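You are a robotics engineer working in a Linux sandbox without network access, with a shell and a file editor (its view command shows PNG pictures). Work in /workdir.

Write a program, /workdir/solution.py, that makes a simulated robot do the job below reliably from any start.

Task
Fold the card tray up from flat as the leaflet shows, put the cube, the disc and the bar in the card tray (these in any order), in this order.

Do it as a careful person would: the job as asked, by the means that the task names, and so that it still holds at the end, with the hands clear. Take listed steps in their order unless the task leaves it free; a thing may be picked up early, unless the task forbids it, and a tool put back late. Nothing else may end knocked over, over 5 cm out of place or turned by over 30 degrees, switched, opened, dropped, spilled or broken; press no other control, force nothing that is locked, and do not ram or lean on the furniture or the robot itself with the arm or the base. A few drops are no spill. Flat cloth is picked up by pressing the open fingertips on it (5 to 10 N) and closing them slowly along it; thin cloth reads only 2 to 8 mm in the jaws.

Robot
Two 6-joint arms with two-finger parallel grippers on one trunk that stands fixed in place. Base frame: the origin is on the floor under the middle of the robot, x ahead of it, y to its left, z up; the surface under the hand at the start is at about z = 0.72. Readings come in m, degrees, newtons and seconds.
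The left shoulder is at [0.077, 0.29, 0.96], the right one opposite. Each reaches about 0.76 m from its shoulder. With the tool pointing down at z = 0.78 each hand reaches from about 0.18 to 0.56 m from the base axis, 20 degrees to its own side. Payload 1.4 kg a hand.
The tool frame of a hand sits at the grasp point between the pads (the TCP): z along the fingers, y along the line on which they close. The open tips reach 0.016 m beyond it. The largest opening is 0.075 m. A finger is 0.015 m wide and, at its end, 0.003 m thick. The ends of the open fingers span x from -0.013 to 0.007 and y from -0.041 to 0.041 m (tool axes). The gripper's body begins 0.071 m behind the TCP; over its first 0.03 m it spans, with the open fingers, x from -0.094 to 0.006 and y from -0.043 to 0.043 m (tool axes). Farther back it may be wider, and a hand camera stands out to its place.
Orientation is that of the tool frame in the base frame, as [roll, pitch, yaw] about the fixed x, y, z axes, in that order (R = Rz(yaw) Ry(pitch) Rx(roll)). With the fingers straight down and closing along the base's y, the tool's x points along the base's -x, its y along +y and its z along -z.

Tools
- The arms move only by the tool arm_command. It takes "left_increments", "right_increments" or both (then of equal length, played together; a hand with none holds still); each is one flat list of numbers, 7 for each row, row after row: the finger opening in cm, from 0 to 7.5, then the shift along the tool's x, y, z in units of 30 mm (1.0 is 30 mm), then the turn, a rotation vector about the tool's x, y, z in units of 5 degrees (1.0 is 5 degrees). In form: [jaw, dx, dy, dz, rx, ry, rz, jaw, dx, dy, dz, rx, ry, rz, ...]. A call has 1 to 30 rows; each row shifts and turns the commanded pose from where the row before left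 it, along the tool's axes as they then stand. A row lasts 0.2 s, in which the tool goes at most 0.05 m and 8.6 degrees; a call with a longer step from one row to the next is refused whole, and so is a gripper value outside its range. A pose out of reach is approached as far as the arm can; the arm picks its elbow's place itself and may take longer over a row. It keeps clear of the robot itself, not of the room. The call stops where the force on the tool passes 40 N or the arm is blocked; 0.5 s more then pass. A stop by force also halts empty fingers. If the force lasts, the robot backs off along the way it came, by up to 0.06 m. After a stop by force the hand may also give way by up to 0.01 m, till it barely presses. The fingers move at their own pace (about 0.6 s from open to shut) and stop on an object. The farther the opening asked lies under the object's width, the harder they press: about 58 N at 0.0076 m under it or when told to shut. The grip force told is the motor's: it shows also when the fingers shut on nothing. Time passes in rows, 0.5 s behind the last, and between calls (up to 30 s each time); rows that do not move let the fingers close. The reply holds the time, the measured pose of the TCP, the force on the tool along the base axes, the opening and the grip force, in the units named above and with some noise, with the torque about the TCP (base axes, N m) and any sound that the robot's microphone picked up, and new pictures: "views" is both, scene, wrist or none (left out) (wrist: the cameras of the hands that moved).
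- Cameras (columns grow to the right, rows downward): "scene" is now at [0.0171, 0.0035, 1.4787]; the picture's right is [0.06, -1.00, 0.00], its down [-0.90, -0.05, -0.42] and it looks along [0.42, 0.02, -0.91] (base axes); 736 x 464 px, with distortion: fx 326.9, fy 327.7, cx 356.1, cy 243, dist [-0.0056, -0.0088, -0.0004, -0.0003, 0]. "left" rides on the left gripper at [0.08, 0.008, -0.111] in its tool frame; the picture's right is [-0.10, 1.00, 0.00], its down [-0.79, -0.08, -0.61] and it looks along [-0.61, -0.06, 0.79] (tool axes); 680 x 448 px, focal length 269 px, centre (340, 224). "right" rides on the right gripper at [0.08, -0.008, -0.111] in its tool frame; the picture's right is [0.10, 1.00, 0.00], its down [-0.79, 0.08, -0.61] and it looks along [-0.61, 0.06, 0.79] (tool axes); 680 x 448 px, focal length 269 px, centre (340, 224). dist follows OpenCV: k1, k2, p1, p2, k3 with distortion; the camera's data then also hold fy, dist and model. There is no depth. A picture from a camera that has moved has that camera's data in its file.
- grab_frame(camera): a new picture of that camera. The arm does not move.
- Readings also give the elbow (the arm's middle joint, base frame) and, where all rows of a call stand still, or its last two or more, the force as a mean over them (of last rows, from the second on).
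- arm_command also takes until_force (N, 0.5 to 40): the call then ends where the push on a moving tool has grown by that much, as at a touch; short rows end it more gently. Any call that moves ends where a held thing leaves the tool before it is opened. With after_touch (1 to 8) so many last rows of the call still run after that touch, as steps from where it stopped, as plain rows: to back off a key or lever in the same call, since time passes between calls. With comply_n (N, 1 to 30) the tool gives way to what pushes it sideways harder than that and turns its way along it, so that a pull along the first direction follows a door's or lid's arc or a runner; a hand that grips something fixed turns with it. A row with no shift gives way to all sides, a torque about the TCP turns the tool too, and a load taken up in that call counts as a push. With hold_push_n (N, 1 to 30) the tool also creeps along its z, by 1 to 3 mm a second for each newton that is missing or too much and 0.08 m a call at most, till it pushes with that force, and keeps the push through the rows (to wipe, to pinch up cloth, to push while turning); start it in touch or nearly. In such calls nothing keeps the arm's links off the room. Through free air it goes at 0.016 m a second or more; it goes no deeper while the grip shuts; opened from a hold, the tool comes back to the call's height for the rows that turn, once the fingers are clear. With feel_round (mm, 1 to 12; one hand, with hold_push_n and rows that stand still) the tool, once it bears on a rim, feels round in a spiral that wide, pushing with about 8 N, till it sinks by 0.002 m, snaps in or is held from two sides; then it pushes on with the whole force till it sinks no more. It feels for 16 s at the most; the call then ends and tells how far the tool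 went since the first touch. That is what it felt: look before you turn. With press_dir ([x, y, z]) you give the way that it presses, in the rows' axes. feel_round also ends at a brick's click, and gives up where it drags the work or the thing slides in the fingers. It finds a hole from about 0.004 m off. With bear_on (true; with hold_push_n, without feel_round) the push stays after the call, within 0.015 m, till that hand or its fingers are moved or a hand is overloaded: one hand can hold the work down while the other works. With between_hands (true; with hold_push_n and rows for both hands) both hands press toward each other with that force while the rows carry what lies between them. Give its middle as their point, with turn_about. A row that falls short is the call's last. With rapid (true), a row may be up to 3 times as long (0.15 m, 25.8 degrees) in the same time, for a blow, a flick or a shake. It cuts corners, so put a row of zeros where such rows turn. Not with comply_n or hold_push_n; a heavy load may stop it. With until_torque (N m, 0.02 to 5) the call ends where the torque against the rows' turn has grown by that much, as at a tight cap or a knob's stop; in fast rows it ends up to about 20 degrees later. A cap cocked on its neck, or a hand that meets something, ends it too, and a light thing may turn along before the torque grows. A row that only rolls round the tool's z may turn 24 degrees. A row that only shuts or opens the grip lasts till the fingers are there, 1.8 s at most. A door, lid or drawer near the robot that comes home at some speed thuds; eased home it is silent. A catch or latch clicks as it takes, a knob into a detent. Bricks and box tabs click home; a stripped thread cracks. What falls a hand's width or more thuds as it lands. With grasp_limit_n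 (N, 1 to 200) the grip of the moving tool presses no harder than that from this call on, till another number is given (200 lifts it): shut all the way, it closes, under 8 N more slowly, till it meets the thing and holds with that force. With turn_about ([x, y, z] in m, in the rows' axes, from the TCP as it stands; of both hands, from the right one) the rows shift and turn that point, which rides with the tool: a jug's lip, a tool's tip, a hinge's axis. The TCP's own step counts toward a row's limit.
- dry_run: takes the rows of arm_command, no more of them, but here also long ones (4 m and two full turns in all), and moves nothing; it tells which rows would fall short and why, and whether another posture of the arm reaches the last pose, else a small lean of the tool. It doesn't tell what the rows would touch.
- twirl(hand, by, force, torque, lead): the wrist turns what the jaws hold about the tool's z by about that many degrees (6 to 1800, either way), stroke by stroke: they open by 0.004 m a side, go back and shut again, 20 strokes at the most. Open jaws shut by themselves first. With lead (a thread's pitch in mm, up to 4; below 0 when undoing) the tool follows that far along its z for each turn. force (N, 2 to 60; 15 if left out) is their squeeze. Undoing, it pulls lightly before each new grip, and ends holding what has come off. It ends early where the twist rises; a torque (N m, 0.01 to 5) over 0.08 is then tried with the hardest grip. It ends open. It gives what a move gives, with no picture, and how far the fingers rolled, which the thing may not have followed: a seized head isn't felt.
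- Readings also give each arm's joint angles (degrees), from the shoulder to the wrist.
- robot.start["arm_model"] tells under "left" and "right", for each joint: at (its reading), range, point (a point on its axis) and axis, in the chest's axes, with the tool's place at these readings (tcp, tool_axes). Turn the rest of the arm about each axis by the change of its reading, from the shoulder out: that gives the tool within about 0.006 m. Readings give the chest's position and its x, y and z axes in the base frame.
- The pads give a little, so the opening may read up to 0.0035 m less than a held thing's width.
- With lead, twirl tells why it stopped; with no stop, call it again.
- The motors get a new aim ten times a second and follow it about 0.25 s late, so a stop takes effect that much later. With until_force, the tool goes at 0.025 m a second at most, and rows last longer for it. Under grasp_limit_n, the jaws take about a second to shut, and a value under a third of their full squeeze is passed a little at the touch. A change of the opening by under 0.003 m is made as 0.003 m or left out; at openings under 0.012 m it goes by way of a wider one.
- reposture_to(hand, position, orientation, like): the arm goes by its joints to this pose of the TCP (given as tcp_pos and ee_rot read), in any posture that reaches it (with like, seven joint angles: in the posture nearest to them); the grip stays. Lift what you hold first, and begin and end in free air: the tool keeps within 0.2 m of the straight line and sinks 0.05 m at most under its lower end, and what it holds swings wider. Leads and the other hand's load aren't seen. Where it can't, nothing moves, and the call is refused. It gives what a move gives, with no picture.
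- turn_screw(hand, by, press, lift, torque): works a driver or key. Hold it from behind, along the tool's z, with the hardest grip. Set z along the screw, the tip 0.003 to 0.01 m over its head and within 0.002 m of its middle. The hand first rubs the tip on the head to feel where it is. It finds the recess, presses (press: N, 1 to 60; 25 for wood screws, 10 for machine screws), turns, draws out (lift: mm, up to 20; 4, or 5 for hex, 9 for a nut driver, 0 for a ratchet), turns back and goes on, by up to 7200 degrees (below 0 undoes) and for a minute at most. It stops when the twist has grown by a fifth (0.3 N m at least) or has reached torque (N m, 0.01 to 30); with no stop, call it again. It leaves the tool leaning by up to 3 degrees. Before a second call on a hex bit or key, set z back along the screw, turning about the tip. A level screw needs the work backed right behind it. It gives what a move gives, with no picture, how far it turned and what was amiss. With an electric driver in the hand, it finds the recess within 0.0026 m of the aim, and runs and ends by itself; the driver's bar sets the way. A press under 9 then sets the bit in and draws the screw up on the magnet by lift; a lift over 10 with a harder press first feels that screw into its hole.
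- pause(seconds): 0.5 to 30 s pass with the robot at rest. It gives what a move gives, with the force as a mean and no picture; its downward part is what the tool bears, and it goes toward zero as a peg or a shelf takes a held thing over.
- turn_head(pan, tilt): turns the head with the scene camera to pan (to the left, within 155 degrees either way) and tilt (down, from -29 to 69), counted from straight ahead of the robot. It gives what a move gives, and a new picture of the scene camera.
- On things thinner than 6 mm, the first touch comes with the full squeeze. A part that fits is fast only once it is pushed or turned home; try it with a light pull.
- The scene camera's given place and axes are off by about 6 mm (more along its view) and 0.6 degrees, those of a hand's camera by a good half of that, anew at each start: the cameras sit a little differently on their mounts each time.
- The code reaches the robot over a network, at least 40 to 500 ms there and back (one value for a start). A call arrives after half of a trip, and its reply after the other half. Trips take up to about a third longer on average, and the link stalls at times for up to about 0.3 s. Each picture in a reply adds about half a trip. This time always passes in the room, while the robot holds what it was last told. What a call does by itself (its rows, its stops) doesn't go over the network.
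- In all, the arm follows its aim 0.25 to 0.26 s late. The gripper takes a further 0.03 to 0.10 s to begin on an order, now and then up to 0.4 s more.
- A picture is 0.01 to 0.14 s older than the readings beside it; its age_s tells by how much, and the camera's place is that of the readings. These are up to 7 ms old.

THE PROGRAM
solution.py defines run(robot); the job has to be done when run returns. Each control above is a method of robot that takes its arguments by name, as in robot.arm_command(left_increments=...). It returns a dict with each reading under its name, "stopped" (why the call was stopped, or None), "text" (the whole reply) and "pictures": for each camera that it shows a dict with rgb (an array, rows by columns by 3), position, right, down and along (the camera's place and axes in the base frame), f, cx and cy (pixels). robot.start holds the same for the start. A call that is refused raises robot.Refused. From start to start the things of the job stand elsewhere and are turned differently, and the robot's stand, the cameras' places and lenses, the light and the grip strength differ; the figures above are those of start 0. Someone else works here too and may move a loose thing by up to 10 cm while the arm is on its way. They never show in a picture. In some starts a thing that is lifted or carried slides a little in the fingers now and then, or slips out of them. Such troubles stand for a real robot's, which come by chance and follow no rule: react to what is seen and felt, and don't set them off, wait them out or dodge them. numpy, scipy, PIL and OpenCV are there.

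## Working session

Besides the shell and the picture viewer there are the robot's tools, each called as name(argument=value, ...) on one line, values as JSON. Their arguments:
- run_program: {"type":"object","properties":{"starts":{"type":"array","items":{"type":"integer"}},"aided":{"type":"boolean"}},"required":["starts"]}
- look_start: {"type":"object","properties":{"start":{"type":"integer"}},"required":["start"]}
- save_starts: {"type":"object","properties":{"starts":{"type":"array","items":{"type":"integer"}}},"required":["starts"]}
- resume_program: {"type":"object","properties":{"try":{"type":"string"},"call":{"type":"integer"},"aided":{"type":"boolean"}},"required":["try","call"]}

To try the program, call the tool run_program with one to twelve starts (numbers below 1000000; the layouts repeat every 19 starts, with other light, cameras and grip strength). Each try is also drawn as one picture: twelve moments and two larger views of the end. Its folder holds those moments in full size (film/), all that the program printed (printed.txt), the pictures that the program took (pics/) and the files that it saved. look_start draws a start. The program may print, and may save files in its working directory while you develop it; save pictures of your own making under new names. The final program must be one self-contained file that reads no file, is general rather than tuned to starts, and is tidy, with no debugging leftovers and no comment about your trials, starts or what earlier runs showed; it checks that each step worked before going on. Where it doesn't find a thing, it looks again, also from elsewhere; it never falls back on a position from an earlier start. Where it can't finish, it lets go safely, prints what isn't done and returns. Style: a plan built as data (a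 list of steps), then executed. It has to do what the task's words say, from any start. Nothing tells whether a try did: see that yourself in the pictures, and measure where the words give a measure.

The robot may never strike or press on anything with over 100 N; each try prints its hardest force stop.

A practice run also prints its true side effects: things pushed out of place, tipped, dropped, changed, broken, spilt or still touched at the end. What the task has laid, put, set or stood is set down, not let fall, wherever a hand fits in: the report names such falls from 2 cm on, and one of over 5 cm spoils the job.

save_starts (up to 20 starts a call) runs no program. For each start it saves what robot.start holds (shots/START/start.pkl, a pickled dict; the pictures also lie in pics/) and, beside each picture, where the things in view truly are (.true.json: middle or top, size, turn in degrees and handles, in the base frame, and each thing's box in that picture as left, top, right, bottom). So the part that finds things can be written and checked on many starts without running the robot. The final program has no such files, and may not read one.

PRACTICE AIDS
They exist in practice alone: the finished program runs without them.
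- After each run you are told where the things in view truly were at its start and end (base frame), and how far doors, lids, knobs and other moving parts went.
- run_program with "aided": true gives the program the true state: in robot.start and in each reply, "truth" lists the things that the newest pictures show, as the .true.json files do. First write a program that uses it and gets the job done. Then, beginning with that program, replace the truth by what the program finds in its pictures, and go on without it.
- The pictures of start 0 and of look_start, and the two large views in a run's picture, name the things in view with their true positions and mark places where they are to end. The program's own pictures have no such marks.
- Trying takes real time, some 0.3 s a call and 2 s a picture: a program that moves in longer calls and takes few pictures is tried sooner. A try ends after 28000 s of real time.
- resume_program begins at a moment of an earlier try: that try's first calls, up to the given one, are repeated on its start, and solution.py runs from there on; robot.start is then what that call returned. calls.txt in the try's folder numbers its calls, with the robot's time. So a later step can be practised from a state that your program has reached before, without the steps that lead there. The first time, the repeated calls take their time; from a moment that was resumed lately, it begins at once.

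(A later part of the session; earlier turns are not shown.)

View /workdir/tmp/a.png

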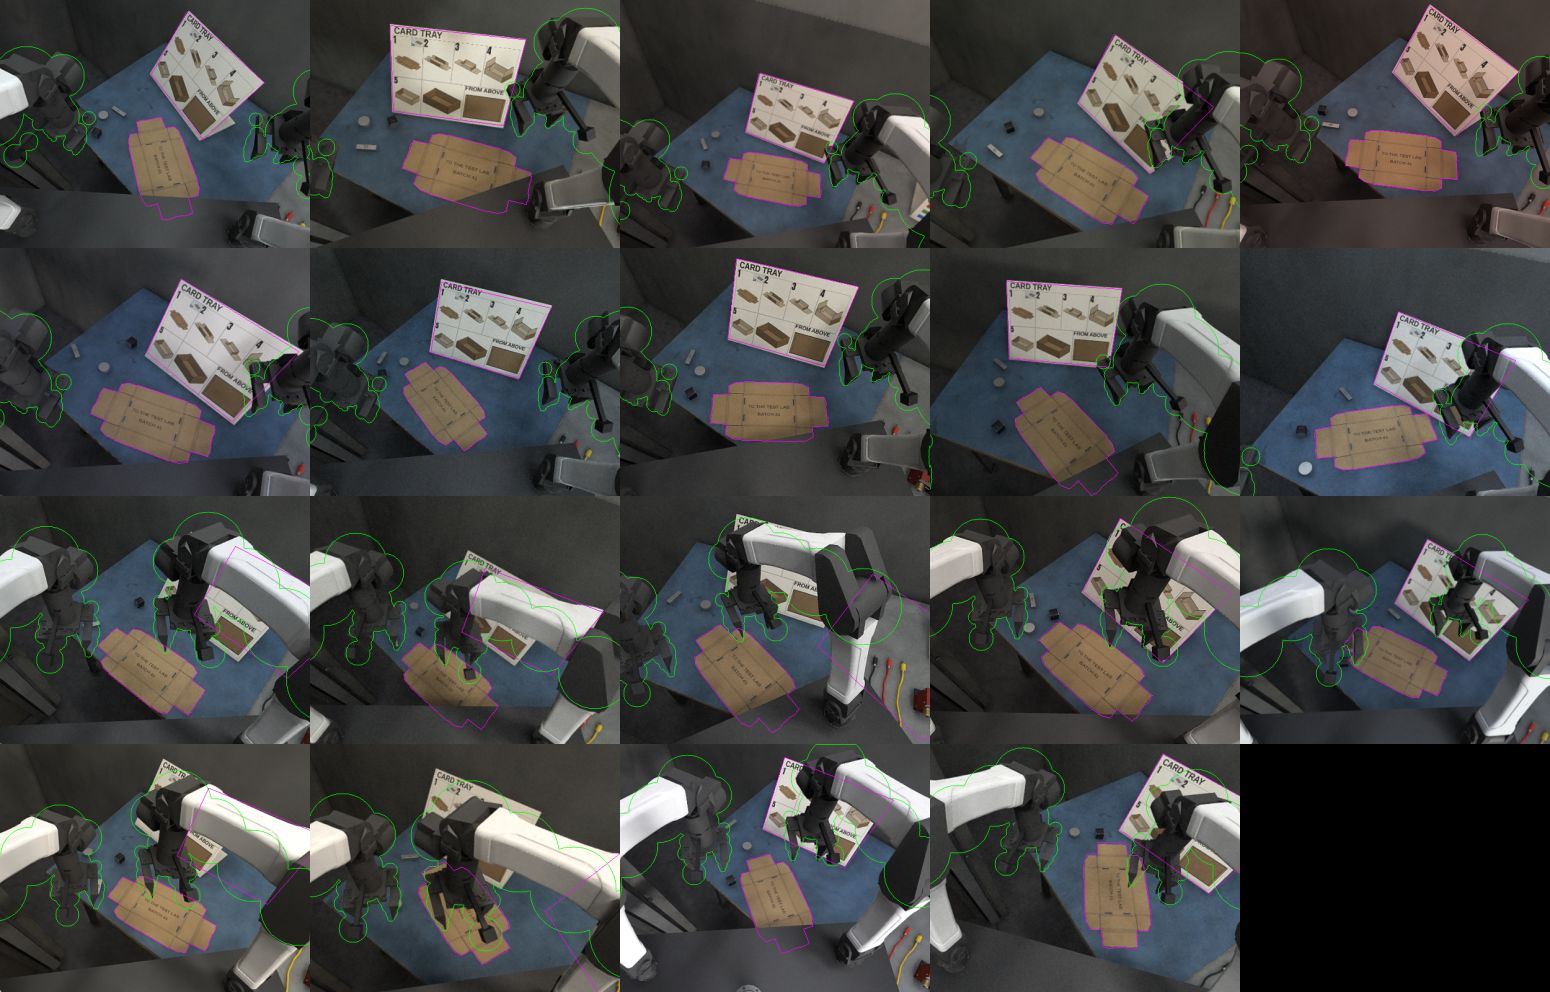

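```bash
cd /workdir; ls dev; cat dev/f1_base.py dev/f2_things.py
```

```text
arm0.py
base.py
cal.pkl
cal1.py
cal2.py
cal3.pkl
cal3.py
cal4.py
chain2.py
dry.py
e1.py
e10.py
e11.py
e12.py
e13.py
e14.py
e15.py
e16.py
e17.py
e18.py
e19.py
e2.py
e20.py
e21.py
e22.py
e23.py
e24.py
e3.py
e4.py
e5.py
e6.py
e7.py
e8.py
e9.py
f1_base.py
f2_things.py
f3_see.py
f4_arm.py
fake.py
fit2.py
geo1.py
kin.py
leaflets.pkl
map1.py
mk.sh
mont.py
plate1.py
r.py
rect.py
rect2.py
s_arm.py
s_base.py
s_view.py
t_apex.py
t_col.py
t_fit.py
t_leaf.py
t_room.py
t_tips.py
vis0.py
xp.py
"""Folds a card tray up from its flat blank and puts a cube, a disc and a bar in it.

World places are in metres in the robot's base frame. Places on the tray are in millimetres in the tray's frame:
x runs along the tray toward the end that is being closed, y across it, z up from the table. Angles are degrees.
"""
from dataclasses import dataclass
from functools import partial
from itertools import product

import cv2
import numpy as np
from scipy.ndimage import map_coordinates
from scipy.optimize import least_squares
from scipy.spatial import ConvexHull
from scipy.spatial.transform import Rotation

HANDS = ('left', 'right')
TABLE = 0.72
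UP = np.array([0.0, 0.0, 1.0])


class Trouble(Exception):
    """An action did not go as planned."""


# ---------------------------------------------------------------------------------------------------- geometry

def sin(degrees):
    return np.sin(np.radians(degrees))


def cos(degrees):
    return np.cos(np.radians(degrees))


def turn(axis, degrees):
    """The turn about x, y or z (0, 1, 2), for one angle or an array of them."""
    c, s = cos(degrees), sin(degrees)
    R = np.zeros(np.shape(degrees) + (3, 3))
    i, j = (axis + 1) % 3, (axis + 2) % 3
    R[..., axis, axis], R[..., i, i], R[..., j, j], R[..., j, i], R[..., i, j] = 1, c, c, s, -s
    return R


rx, ry, rz = (partial(turn, axis) for axis in range(3))


def rot(vector):
    return cv2.Rodrigues(np.radians(vector))[0]


def rotvec(R):
    return Rotation.from_matrix(R).as_rotvec(degrees=True)


def apply(R, v):
    return (R @ np.asarray(v, float)[..., None])[..., 0]


def norm(v):
    return np.linalg.norm(v, axis=-1)


def unit(v):
    return v / (norm(v)[..., None] + 1e-12)


def atan2(y, x):
    return np.degrees(np.arctan2(y, x))


def wrap(degrees, period=360):
    return (degrees + period / 2) % period - period / 2


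def tool(heading, tilt=0, roll=0):
    """Tool axes from the hand's heading, the fingers' lean toward it, and their lean to its left."""
    return rz(heading) @ ry(-np.asarray(tilt)) @ rx(roll) @ np.diag([-1.0, 1.0, -1.0])


def grid(*axes):
    return np.stack(np.meshgrid(*axes, indexing='ij'), -1).reshape(-1, len(axes))


def cuboid(*half):
    return grid(*[(-h, h) for h in half])


class Frame:
    """A place (x, y) and a yaw on the table, or an array of them; its own coordinates are millimetres."""

    def __init__(self, pose):
        self.pose = np.array(pose, float)
        self.origin, self.yaw = self.pose * (1, 1, 0) + UP * TABLE, self.pose[..., 2]
        self.R = rz(self.yaw)

    def world(self, points):
        offsets = np.asarray(points) @ self.R.swapaxes(-1, -2) / 1000
        return offsets + (self.origin if self.pose.ndim == 1 else self.origin[:, None])

    def local(self, points):
        return (points - self.origin) @ self.R * 1000


@dataclass
class Box:
    centre: np.ndarray
    axes: np.ndarray
    half: np.ndarray

    def distance(self, points):
        beyond = np.abs((points - self.centre) @ self.axes) - self.half
        return norm(np.maximum(beyond, 0)) + np.minimum(beyond.max(-1), 0)


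# ---------------------------------------------------------------------------------------------------- the things

CARD = 3.0                                          # the card's thickness
SIDE, WALL = 61.5, 53.4                             # a long wall's crease and its width
EAR = 94.9                                          # an ear's crease
END_CREASES = {'outer': 98.3, 'top': 151.3, 'inner': 158.15}
SIGNS = (1, -1)


def blank_panels():
    """The blank's convex panels, each with its outline and the creases that carry it."""
    def strip(x0, y0, x1, y1):
        return [(x0, -y0), (x1, -y1), (x1, y1), (x0, y0)]

    panels = [(strip(-98.3, SIDE, 98.3, SIDE), [])]
    for side in SIGNS:
        panels.append((np.array([(-EAR, SIDE), (EAR, SIDE), (EAR, 114.9), (-EAR, 114.9)]) * (1, side), [('wall', side)]))
    for end in SIGNS:
        creases = [(name, end) for name in END_CREASES]
        strips = strip(98.3, 63, 151.3, 63), strip(151.3, 59.5, 158.15, 59), strip(158.15, 59, 209.7, 56)
        panels += [(np.array(outline) * (end, 1), creases[:k + 1]) for k, outline in enumerate(strips)]
        for side in SIGNS:
            ear = np.array([(EAR, 65), (152.8, 66), (152.8, 96.9), (127.8, 110.7), (EAR, 112.9)])
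            tab = np.array(strip(209.7, 11, 212.5, 11)) + (0, 32.5)
            panels += [(ear * (end, side), [('wall', side), ('ear', end, side)]), (tab * (end, side), creases)]
    return [(np.array([(x, y, z) for z in (0, CARD) for x, y in outline]), creases) for outline, creases in panels]


class Thing:
    """A thing on the table, as convex solids that its frame places."""
    size = None

    def __init__(self, pose, angles=None):
        self.frame, self.angles = Frame(pose), dict(angles or {})

    def changed(self, shift=0, angles=None):
        return type(self)(self.frame.pose + shift, {**self.angles, **(angles or {})})

    def corners(self):
        return cuboid(*self.size / 2) + UP * self.size[2] / 2

    def solids(self):
        return [np.arange(len(self.corners()))]

    def points(self):
        return self.frame.world(self.corners())

    def boxes(self):
        return [Box(self.frame.world(UP * self.size[2] / 2), self.frame.R, self.size / 2000)]


class Cube(Thing):
    name, size, period = 'cube', np.array([33.0, 33.0, 33.0]), 90


class Bar(Thing):
    name, size, period = 'bar', np.array([70.0, 18.0, 18.0]), 180


class Disc(Thing):
    name, size, period = 'disc', np.array([46.0, 46.0, 20.0]), 15

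    def corners(self):
        around, z = grid(np.arange(0, 360, 15), (0, self.size[2])).T
        return np.stack([cos(around) * self.size[0] / 2, sin(around) * self.size[0] / 2, z], -1)


class Leaflet(Thing):
    """The sign with the instructions: a sheet that leans back, toward +y, on a strut."""

    def corners(self):
        return np.array([(-210, 0, 0), (210, 0, 0), (210, 0, 297), (-210, 0, 297)]) @ rx(-27).T

    def boxes(self):
        sheet = Box(self.frame.world(rx(-27) @ (0, 30, 148)), self.frame.R @ rx(-27), np.array([0.21, 0.03, 0.15]))
        return [sheet, Box(self.frame.world((0, 150, 120)), self.frame.R, np.array([0.21, 0.05, 0.12]))]


class Tray(Thing):
    """The card, with an angle for each crease."""
    PANELS = blank_panels()
    FLAT = np.concatenate([corners for corners, _ in PANELS])
    SOLIDS = np.split(np.arange(len(FLAT)), np.cumsum([len(corners) for corners, _ in PANELS])[:-1])
    # Each crease with the coordinate that it crosses, that coordinate's sign and its place; outermost first.
    CREASES = {**{(name, end): (0, end, END_CREASES[name]) for name in ('inner', 'top', 'outer') for end in SIGNS},
               **{('ear', end, side): (0, end, EAR) for end in SIGNS for side in SIGNS},
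               **{('wall', side): (1, side, SIDE) for side in SIGNS}}

    def __init__(self, pose, angles=None):
        super().__init__(pose, angles or dict.fromkeys(self.CREASES, 0.0))

    def corners(self):
        corners = self.FLAT.copy()
        for crease, (i, sign, place) in self.CREASES.items():
            k = CARRIED[crease]
            bent = (sign * corners[k, i] - place + 1j * (corners[k, 2] - CARD / 2)) * np.exp(1j * np.radians(self.angles[crease]))
            corners[k, i], corners[k, 2] = sign * (bent.real + place), bent.imag + CARD / 2
        return corners

    def solids(self):
        return self.SOLIDS

    def boxes(self):
        points, boxes = self.points(), []
        for solid in self.SOLIDS:
            P = points[solid]
            up, along = unit(P[len(P) // 2] - P[0]), unit(P[-1] - P[len(P) // 2])
            axes = np.stack([along, np.cross(up, along), up], -1)
            low, high = (P @ axes).min(0), (P @ axes).max(0)
            boxes.append(Box(axes @ (low + high) / 2, axes, (high - low) / 2))
        return boxes

    def cloud(self):
        """Points spread over the card, in its own frame."""
        corners, points = self.corners(), []
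        for solid in self.SOLIDS:
            a, b, *_, c, d = corners[solid[:len(solid) // 2]]
            u, v = grid(*[np.linspace(0, 1, 2 + int(norm(e - a) / 30)) for e in (b, d)]).T[..., None]
            points.append((a + u * (b - a)) * (1 - v) + (d + u * (c - d)) * v)
        return np.concatenate(points)

    def reversed(self):
        """The same card, with the other end at +x."""
        return Tray(self.frame.pose + (0, 0, 180), {(c[0], *[-s for s in c[1:]]): a for c, a in self.angles.items()})


CARRIED = {crease: np.concatenate([solid for solid, (_, creases) in zip(Tray.SOLIDS, Tray.PANELS) if crease in creases])
           for crease in Tray.CREASES}
PARTS = (Bar, Cube, Disc)
```

```bash
cd /workdir; cat dev/f3_see.py dev/f4_arm.py
```

```text
# ---------------------------------------------------------------------------------------------------- seeing

class View:
    """A picture with its camera. In its hue, grey is 0, the table is near -1 and the card near +1.

    The camera's colour cast is judged from the hues of all its pictures so far, which are counted in tally.
    """

    def __init__(self, picture, tally):
        self.pos = np.array(picture['position'], float)
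        self.R = Rotation.from_matrix(np.array([picture[k] for k in ('right', 'down', 'along')]).T).as_matrix()
        self.f = np.array([picture['f'], picture.get('fy', picture['f'])])
        self.c = np.array([picture['cx'], picture['cy']]) - 0.5
        self.dist = picture.get('dist')
        smooth = cv2.GaussianBlur(picture['rgb'].astype(np.float32), (0, 0), 0.7)
        self.light = smooth.mean(2)
        hue = (smooth[..., 0] - smooth[..., 2]) / (smooth[..., 0] + smooth[..., 2] + 8)
        tally += np.convolve(np.histogram(hue[self.light > 40], len(tally), (-0.505, 0.505))[0], [1, 2, 3, 2, 1], 'same')
        cast = max(range(-10, 16), key=lambda k: tally[29 + k] * (tally[72 + k] + 100)) / 100
        self.hue = (hue - cast) / 0.215
        self.open = np.ones(hue.shape, np.float32)

    def project(self, points, pos=None, R=None):
        d = (points - (self.pos if pos is None else pos)) @ (self.R if R is None else R)
        z = np.maximum(d[..., 2], 0.02)
        x, y = d[..., 0] / z, d[..., 1] / z
        if self.dist is not None:
            k1, k2, p1, p2, k3 = self.dist
            r = np.minimum(x * x + y * y, 3.0)
            g = 1 + r * (k1 + r * (k2 + r * k3))
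            x, y = x * g + 2 * p1 * x * y + p2 * (r + 2 * x * x), y * g + p1 * (r + 2 * y * y) + 2 * p2 * x * y
        return np.stack([x, y], -1) * self.f + self.c

    @staticmethod
    def at(image, uv):
        return map_coordinates(image, [uv[..., 1], uv[..., 0]], order=1)

    def from_above(self, image, xs, ys, height=0.0):
        points = grid(xs, ys, [TABLE + height])
        return self.at(image, self.project(points)).reshape(len(xs), len(ys))

    def hide(self, centres, radii):
        """Leaves out what these balls cover."""
        depths = (centres - self.pos) @ self.R[:, 2]
        for uv, radius, depth in zip(self.project(centres), radii, depths):
            if depth > radius + 0.03:
                cv2.circle(self.open, tuple(int(k) for k in uv), int(1.1 * self.f[0] * radius / depth), 0, -1)

    def outline(self, thing, points=None):
        """The thing's silhouette, and for each of its solids the corners that bound it."""
        uv = self.project(thing.points() if points is None else points).astype(np.float32)
        mask, hulls = np.zeros(self.hue.shape, np.uint8), []
        for solid in thing.solids():
            hulls.append(solid[cv2.convexHull(uv[solid], returnPoints=False)[:, 0]])
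            cv2.fillConvexPoly(mask, (uv[hulls[-1]] * 16).astype(np.int32), 1, shift=4)
        return mask, hulls

    def card(self):
        return np.clip((self.hue - 0.2) / 0.7, -1, 1) * self.open

    def paper(self):
        white = self.light > 1.35 * np.median(self.light[self.hue < -0.6])
        return np.where(self.hue > 0.5, 0.2, np.where(white & (self.hue > -0.5), 1, -0.7)).astype(np.float32) * self.open

    def grey(self):
        return np.clip(1 - np.abs(self.hue) / 0.5, -1, 1) * self.open


def covered(evidence, thing):
    """How much evidence the thing's silhouette covers, over pairs of a view and an image of evidence."""
    points, total = thing.points(), 0.0
    for view, image in evidence:
        mask = view.outline(thing, points)[0]
        total += cv2.mean(image, mask)[0] * cv2.countNonZero(mask)
    return total


def climb(evidence, thing, creases=(), sizes=(16, 8, 4, 2, 1)):
    """Shifts, turns and bends a thing in ever smaller steps while its silhouette covers more evidence."""
    best, lever = covered(evidence, thing), norm(thing.corners()[:, :2]).max()
    for size in sizes:
        for _ in range(12):
            before = best
            steps = [(step * size, None) for step in (*thing.frame.R.T[:2] / 1000, UP * 70 / lever)] + [(0, c) for c in creases]
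            for (shift, crease), sign in product(steps, SIGNS):
                trial = thing.changed(sign * shift, crease and {crease: thing.angles[crease] + sign * 1.5 * size})
                score = covered(evidence, trial)
                if score > best:
                    best, thing = score, trial
            if best == before:
                break
    return thing


def search(view, image, thing, span, yaws, height):
    """Slides the thing's silhouette, seen from above, over the evidence; gives the thing at its best place."""
    cell, half = 0.005, 64
    x0, y0, _ = thing.frame.pose
    steps = np.arange(-half - round(span / cell), half + round(span / cell) + 1) * cell
    evidence, near = view.from_above(image, x0 + steps, y0 + steps, height), np.arange(-half, half + 1) * cell
    found = []
    for yaw in yaws:
        turned = thing.changed(UP * yaw)
        shape = view.from_above(view.outline(turned)[0].astype(np.float32), x0 + near, y0 + near, height)
        _, score, _, (j, i) = cv2.minMaxLoc(cv2.matchTemplate(evidence, shape, cv2.TM_CCORR))
        found.append((score, turned.changed((steps[i + half], steps[j + half], 0))))
    return max(found, key=lambda pair: pair[0])[1]


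def trace(view, tray, reach):
    """Finds the card's edge in a picture near its expected silhouette.

    Gives the weights of the tray's corners for each point of the edge, where each point was seen, the edge's normal
    there, and the number of points that should have been seen.
    """
    points = tray.points()
    (mask, hulls), corners = view.outline(tray), view.project(points)
    weights, normals, one = [], [], np.eye(len(points))
    for hull in hulls:
        for a, b in zip(hull, np.roll(hull, -1)):
            count = int(norm(points[b] - points[a]) / 0.007)
            share = ((np.arange(count) + 1) / (count + 1))[:, None]
            weights.append(one[a] * (1 - share) + one[b] * share)
            normals.append(np.tile(unit(corners[b] - corners[a])[::-1] * (1, -1), (count, 1)))
    weights, normals = np.concatenate(weights), np.concatenate(normals)
    uv = view.project(weights @ points)
    free = np.all([(view.at(mask.astype(np.float32), uv + k * normals) < 0.1) & (view.at(view.open, uv + k * normals) > 0.9)
                   for k in (2, 4, 6)], 0)
    weights, normals, uv = weights[free], normals[free], uv[free]
    s = np.arange(-reach - 3, reach + 3.1, 0.5)
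    hue = view.at(view.hue, uv[:, None] + s[None, :, None] * normals[:, None])
    inner, outer, step, s = hue[:, :-12], hue[:, 12:], hue[:, 4:-8] - hue[:, 8:-4], s[6:-6]
    score = step * ((inner > 0.6) & (outer < 0.3)) * (1 - 0.5 * (s / (reach + 1)) ** 2)
    i, k = np.arange(len(uv)), score.argmax(1)
    near = np.clip(k[:, None] + np.arange(-3, 4), 0, len(s) - 1)
    slope = np.maximum(step[i[:, None], near], 1e-3) ** 2
    shift = (slope * s[near]).sum(1) / slope.sum(1)
    found = score[i, k] > 0.35
    return weights[found], (uv + shift[:, None] * normals)[found], normals[found], len(uv)


def refine(views, tray, spreads, reaches=(8, 5, 3, 3)):
    """Fits the tray's place and creases to its edges; gives it with the share of its edge that was seen in place."""
    guess, x = tray, np.zeros(3 + len(spreads))

    def posed(x):
        bent = {crease: guess.angles[crease] + k * spread for k, (crease, spread) in zip(x[3:], spreads.items())}
        return guess.changed(x[:3] * (0.02, 0.02, 8), bent)

    def misses(x):
        points = posed(x).points()
        return np.concatenate([((view.project(weights @ points) - seen) * normals).sum(1)
                               for view, (weights, seen, normals, _) in zip(views, traces)] + [2 * x])

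    for reach in reaches:
        traces = [trace(view, posed(x), reach) for view in views]
        x = least_squares(misses, x, loss='soft_l1', f_scale=max(0.6, reach / 5), diff_step=None, max_nfev=8).x
    return posed(x), (np.abs(misses(x)[:-len(x)]) < 2).sum() / max(40, sum(t[3] for t in traces))


def fingertip(light, guess):
    """Where the dark point of a finger lies in a picture, within some pixels of a guess."""
    zoom, half = 4, 26
    u0, v0 = np.round(guess).astype(int) - half
    patch = cv2.resize(light[v0:v0 + 2 * half, u0:u0 + 2 * half], None, fx=zoom, fy=zoom, interpolation=cv2.INTER_CUBIC)
    dark, bright = np.percentile(patch, 4), np.percentile(patch, 60)
    for _ in range(2):
        labels, boxes = cv2.connectedComponentsWithStats((patch < (dark + bright) / 2).astype(np.uint8))[1:3]
        rising = [k for k in range(1, len(boxes)) if boxes[k, 1] + boxes[k, 3] == len(patch) and boxes[k, 1] > 0]
        if not rising or bright < 1.25 * dark:
            return None
        finger = labels == max(rising, key=lambda k: boxes[k, 4])
        top = finger.any(1).argmax()
        rows, point = finger[top + 4 * zoom:top + 10 * zoom], slice(top + 20 * zoom)
        if not len(rows) or not 3 * zoom < rows.sum(1).mean() < 16 * zoom:
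            return None
        grown, shrunk = (f(finger.astype(np.uint8), np.ones((5 * zoom, 5 * zoom))) > 0 for f in (cv2.dilate, cv2.erode))
        dark = np.median(patch[point][shrunk[point]]) if shrunk[point].any() else dark
        bright = np.median(patch[~grown])
    u = np.nonzero(finger[top + 2 * zoom:top + 6 * zoom])[1].mean()
    return np.array([u0 + (u + 0.5) / zoom - 0.5, v0 + top / zoom - 0.5])


# ---------------------------------------------------------------------------------------------------- the arms

OPEN = 75.0
TIP = np.array([0.005, 0.0, 0.016])                 # between the points of the fingers, in tool axes
PLATE = Box(np.array([0.0, 0.0, 0.825]), np.eye(3), np.array([0.158, 0.5, 0.033]))      # the robot's own shelf
# Balls (x, y, z, radius) that cover the left hand, in tool axes: the finger on its +y side, shut, and its body.
FINGER = np.array([(0.001, 0.003, 0.011, 0.004), (-0.005, 0.006, -0.004, 0.009), (-0.015, 0.008, -0.025, 0.016),
                   (-0.027, 0.008, -0.046, 0.022)])
BODY = np.array([(0.087, 0.008, -0.122, 0.019), (0.045, 0, -0.125, 0.014), (-0.044, 0, -0.09, 0.04),
                 (-0.044, 0, -0.13, 0.04), (-0.044, 0, -0.18, 0.04),
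                 *[(x, y, -0.066, 0.012) for x in (-0.005, -0.045, -0.085) for y in (-0.053, 0.053)]])
WRIST = np.array([(0, 0, -0.071, 0.05), (-0.067, 0, 0, 0.038)])
RADII = np.concatenate([FINGER[:, 3], FINGER[:, 3], BODY[:, 3], WRIST[:, 3], [0.045] * 3])
FINGERS = 2 * len(FINGER)
# What is calibrated for an arm: its joints' offsets, the shift and tilt of its foot, the sag of four joints, and the
# shift and turn of its camera; each with its usual value and its spread.
USUAL = np.concatenate([np.zeros(11), [0.04, 0.08, 0.5, 0.5], np.zeros(6)])
SPREAD = np.array([1.5] * 3 + [2.5] * 3 + [0.005] * 3 + [0.8] * 2 + [0.04, 0.08, 0.4, 0.5] + [0.004] * 3 + [0.35] * 3)


class Chain:
    """The six joints of an arm, sized from the model that the robot gives. Takes one pose or arrays of them."""
    USED = [0, 1, 3, 4, 5, 6]

    def __init__(self, start, hand):
        model, chest = start['arm_model'][hand], UP * round(start['chest position'][2], 3)
        sense = np.array([np.sign(model['axis'][0][2]), 1, 1, 1, 1, 1])
        q = np.array(model['at'])[self.USED] * sense
        self.range = np.sort(np.array(model['range'])[self.USED] * sense[:, None])
        points = np.array(model['point'])[self.USED] + chest
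        self.foot = np.array([*points[0, :2], points[1, 2]])
        shoulder, elbow, wrist, centre = (points[1:5] - self.foot) @ rz(q[0])
        self.out, self.upper, self.fore = shoulder[0], norm(elbow - shoulder), norm(wrist - elbow)
        self.bend = atan2(*(wrist - elbow)[::2]) - q[1] - q[2]
        self.drop, self.hand = (centre - wrist) @ ry(q[1:4].sum())[:, 2], np.zeros(3)
        self.hand = np.array(model['tool_axes']) @ (model['tcp'] + chest - self.forward(q)[0])

    def forward(self, q):
        """The TCP, the tool's axes, the places of shoulder, elbow, wrist and wrist centre, and the wrist's axes."""
        q = np.moveaxis(q, -1, 0)
        swing = rz(q[0])
        places = [self.foot + self.out * swing[..., 0]]
        for length, angle in ((self.upper, q[1]), (self.fore, q[1] + q[2] + self.bend), (self.drop, q[1:4].sum(0))):
            link = swing @ ry(angle)
            places.append(places[-1] + length * link[..., 2])
        R = link @ rx(q[4] - 90) @ rz(q[5])
        return places[-1] + R @ self.hand, R, np.stack(places, -2), link

    def inverse(self, p, R):
        """The joint angles for a pose, and how many degrees they have to spare (below 0: out of reach)."""
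        centre = p - R @ self.hand - self.foot
        swing = atan2(centre[..., 1], centre[..., 0])
        M = rz(-swing) @ R
        pitch = atan2(M[..., 0, 2], M[..., 2, 2]) % 360
        r = norm(centre[..., :2]) - self.out - self.drop * sin(pitch)
        z = centre[..., 2] - self.drop * cos(pitch)
        stretch = (r * r + z * z - self.upper ** 2 - self.fore ** 2) / (2 * self.upper * self.fore)
        elbow = np.degrees(np.arccos(np.clip(stretch, -1, 1)))
        lift = atan2(r, z) - atan2(self.fore * sin(elbow), self.upper + self.fore * cos(elbow))
        q = np.stack([swing, lift, elbow - self.bend, pitch - lift - elbow + self.bend,
                      np.degrees(np.arccos(np.clip(M[..., 1, 2], -1, 1))), atan2(M[..., 1, 0], M[..., 1, 1])], -1)
        return q, np.minimum(np.minimum(q - self.range[:, 0], self.range[:, 1] - q).min(-1), (1 - stretch) * 120)

    def sag_torques(self, q):
        """What the arm's weight puts on its second to fifth joint."""
        _, R, places, link = self.forward(q)
        centres = np.concatenate([(places[..., 1:, :] + places[..., :-1, :]) / 2,
                                  places[..., 3:, :] + 0.11 * R[..., None, :, 2]], -2)
        borne = np.triu(np.ones((4, 4))) * (15, 10, 8, 7)
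        levers = borne @ centres - borne.sum(1)[:, None] * places
        axes = link.swapaxes(-1, -2)[..., [1, 1, 1, 0], :]
        return axes[..., 1] * levers[..., 0] - axes[..., 0] * levers[..., 1]


class Arm:
    """Turns an arm's readings into true poses, and true poses into aims."""

    def __init__(self, start, hand):
        self.hand, self.chain, self.errors = hand, Chain(start, hand), USUAL.copy()
        self.body = BODY[:, :3] * (1, 1 if hand == 'left' else -1, 1)
        self.read(start)
        self.aim, self.jaw = self.q, min(self.width, OPEN)

    def read(self, reply):
        R = Rotation.from_euler('xyz', reply[f'{self.hand}_ee_rot'], degrees=True).as_matrix()
        self.q = self.chain.inverse(np.array(reply[f'{self.hand}_tcp_pos']), R)[0]
        self.push, self.width = reply[f'{self.hand}_ft_force'][2], reply[f'{self.hand}_gripper_width'] * 1000

    def joint_errors(self, errors, torques):
        return errors[:6] + (errors[11:15] * torques) @ np.eye(6)[1:5]

    def true(self, q, errors=None, torques=None):
        """What the chain gives, where it truly is at these joint readings."""
        errors = self.errors if errors is None else errors
        bent = self.joint_errors(errors, self.chain.sag_torques(q) if torques is None else torques)
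        p, R, places, link = self.chain.forward(q + bent)
        tilt, foot = rot([*errors[9:11], 0]), self.chain.foot
        return (p - foot) @ tilt.T + foot + errors[6:9], tilt @ R, (places - foot) @ tilt.T + foot + errors[6:9], tilt @ link

    def solve(self, p, R):
        """The joint aims for true poses of the TCP, and the degrees that they have to spare."""
        tilt, foot = rot([*self.errors[9:11], 0]), self.chain.foot
        q, spare = self.chain.inverse((p - foot - self.errors[6:9]) @ tilt + foot, tilt.T @ R)
        q = q - self.joint_errors(self.errors, self.chain.sag_torques(q))
        return q, np.minimum(spare, np.minimum(q - self.chain.range[:, 0], self.chain.range[:, 1] - q).min(-1))

    def tip(self, q):
        p, R = self.true(q)[:2]
        return p + R @ TIP, R

    def balls(self, q, jaw):
        """The centres of the balls that cover hand and forearm."""
        p, R, places, link = self.true(q)
        finger = FINGER[:, :3] + np.multiply.outer(jaw, [(0, 0.0005, 0)])
        hand = [p[..., None, :] + part @ R.swapaxes(-1, -2) for part in (finger, finger * (1, -1, 1), self.body)]
        wrist = places[..., 3:, :] + WRIST[:, :3] @ link.swapaxes(-1, -2)
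        forearm = np.array([(3, 0), (2, 1), (1, 2)]) / 3 @ places[..., 1:3, :]
        return np.concatenate([*hand, wrist, forearm], -2)

    def room(self, q, jaw, boxes, others=None):
        """How many mm the arm keeps from the table (but for its fingers), from boxes and from the other arm's balls."""
        balls = self.balls(q, jaw)
        gaps = [(balls[..., FINGERS:, 2] - RADII[FINGERS:]).min(-1) - TABLE + 0.004, (PLATE.distance(balls) - RADII).min(-1) - 0.01]
        gaps += [(box.distance(balls) - RADII).min(-1) for box in boxes]
        if others is not None:
            gaps.append((norm(balls[..., None, :] - others[..., None, :, :]) - RADII - RADII[:, None]).min((-1, -2)) - 0.012)
        return np.min(gaps, 0) * 1000

    def place(self, view):
        """Puts a view of the hand's camera where that camera truly is."""
        p, R = self.chain.forward(self.q)[:2]
        view.q, view.torques, view.width = self.q, self.chain.sag_torques(self.q), self.width
        view.mount = R.T @ (view.pos - p), R.T @ view.R
        view.pos, view.R = self.camera(view, self.errors)

    @staticmethod
    def mount(view, errors):
        return view.mount[0] + errors[15:18], rot(errors[18:21]) @ view.mount[1]

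    def camera(self, view, errors):
        p, R = self.true(view.q, errors, view.torques)[:2]
        pos, axes = self.mount(view, errors)
        return p + R @ pos, R @ axes

    def fingertips(self, view, errors):
        """Where the hand's camera should see the points of the fingers."""
        return view.project(np.array([TIP + (0, side * (view.width / 2000 + 0.0025), 0) for side in SIGNS]), *self.mount(view, errors))


def calibrate(edges, tips, tray):
    """Fits the arms' errors and the blank's place to its edges (arm, view, trace) and to fingertips (arm, view, pixels)."""
    arms = list(dict.fromkeys(arm for arm, _, _ in edges))

    def unpack(x):
        return dict(zip(arms, USUAL + SPREAD * x[3:].reshape(len(arms), -1))), tray.changed(x[:3] * (0.01, 0.01, 1))

    def edge_misses(errors, moved):
        points = moved.points()
        return [((view.project(weights @ points, *arm.camera(view, errors[arm])) - seen) * normals).sum(1)
                for arm, view, (weights, seen, normals) in edges]

    def misses(x):
        errors, moved = unpack(x)
        fingers = [5 * (arm.fingertips(view, errors[arm]) - seen).ravel() for arm, view, seen in tips if arm in errors]
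        return np.concatenate([5 * m / (1 + m * m / 4) ** 0.25 / len(m) ** 0.5 for m in edge_misses(errors, moved)] + fingers + [x])

    start = np.zeros(3 + len(USUAL) * len(arms))
    errors, moved = unpack(least_squares(misses, start, method='lm', max_nfev=14 * len(start), ftol=1e-4).x)
    for arm in arms:
        arm.errors = errors[arm]
    return moved, [np.median(np.abs(m)) for m in edge_misses(errors, moved)]
```

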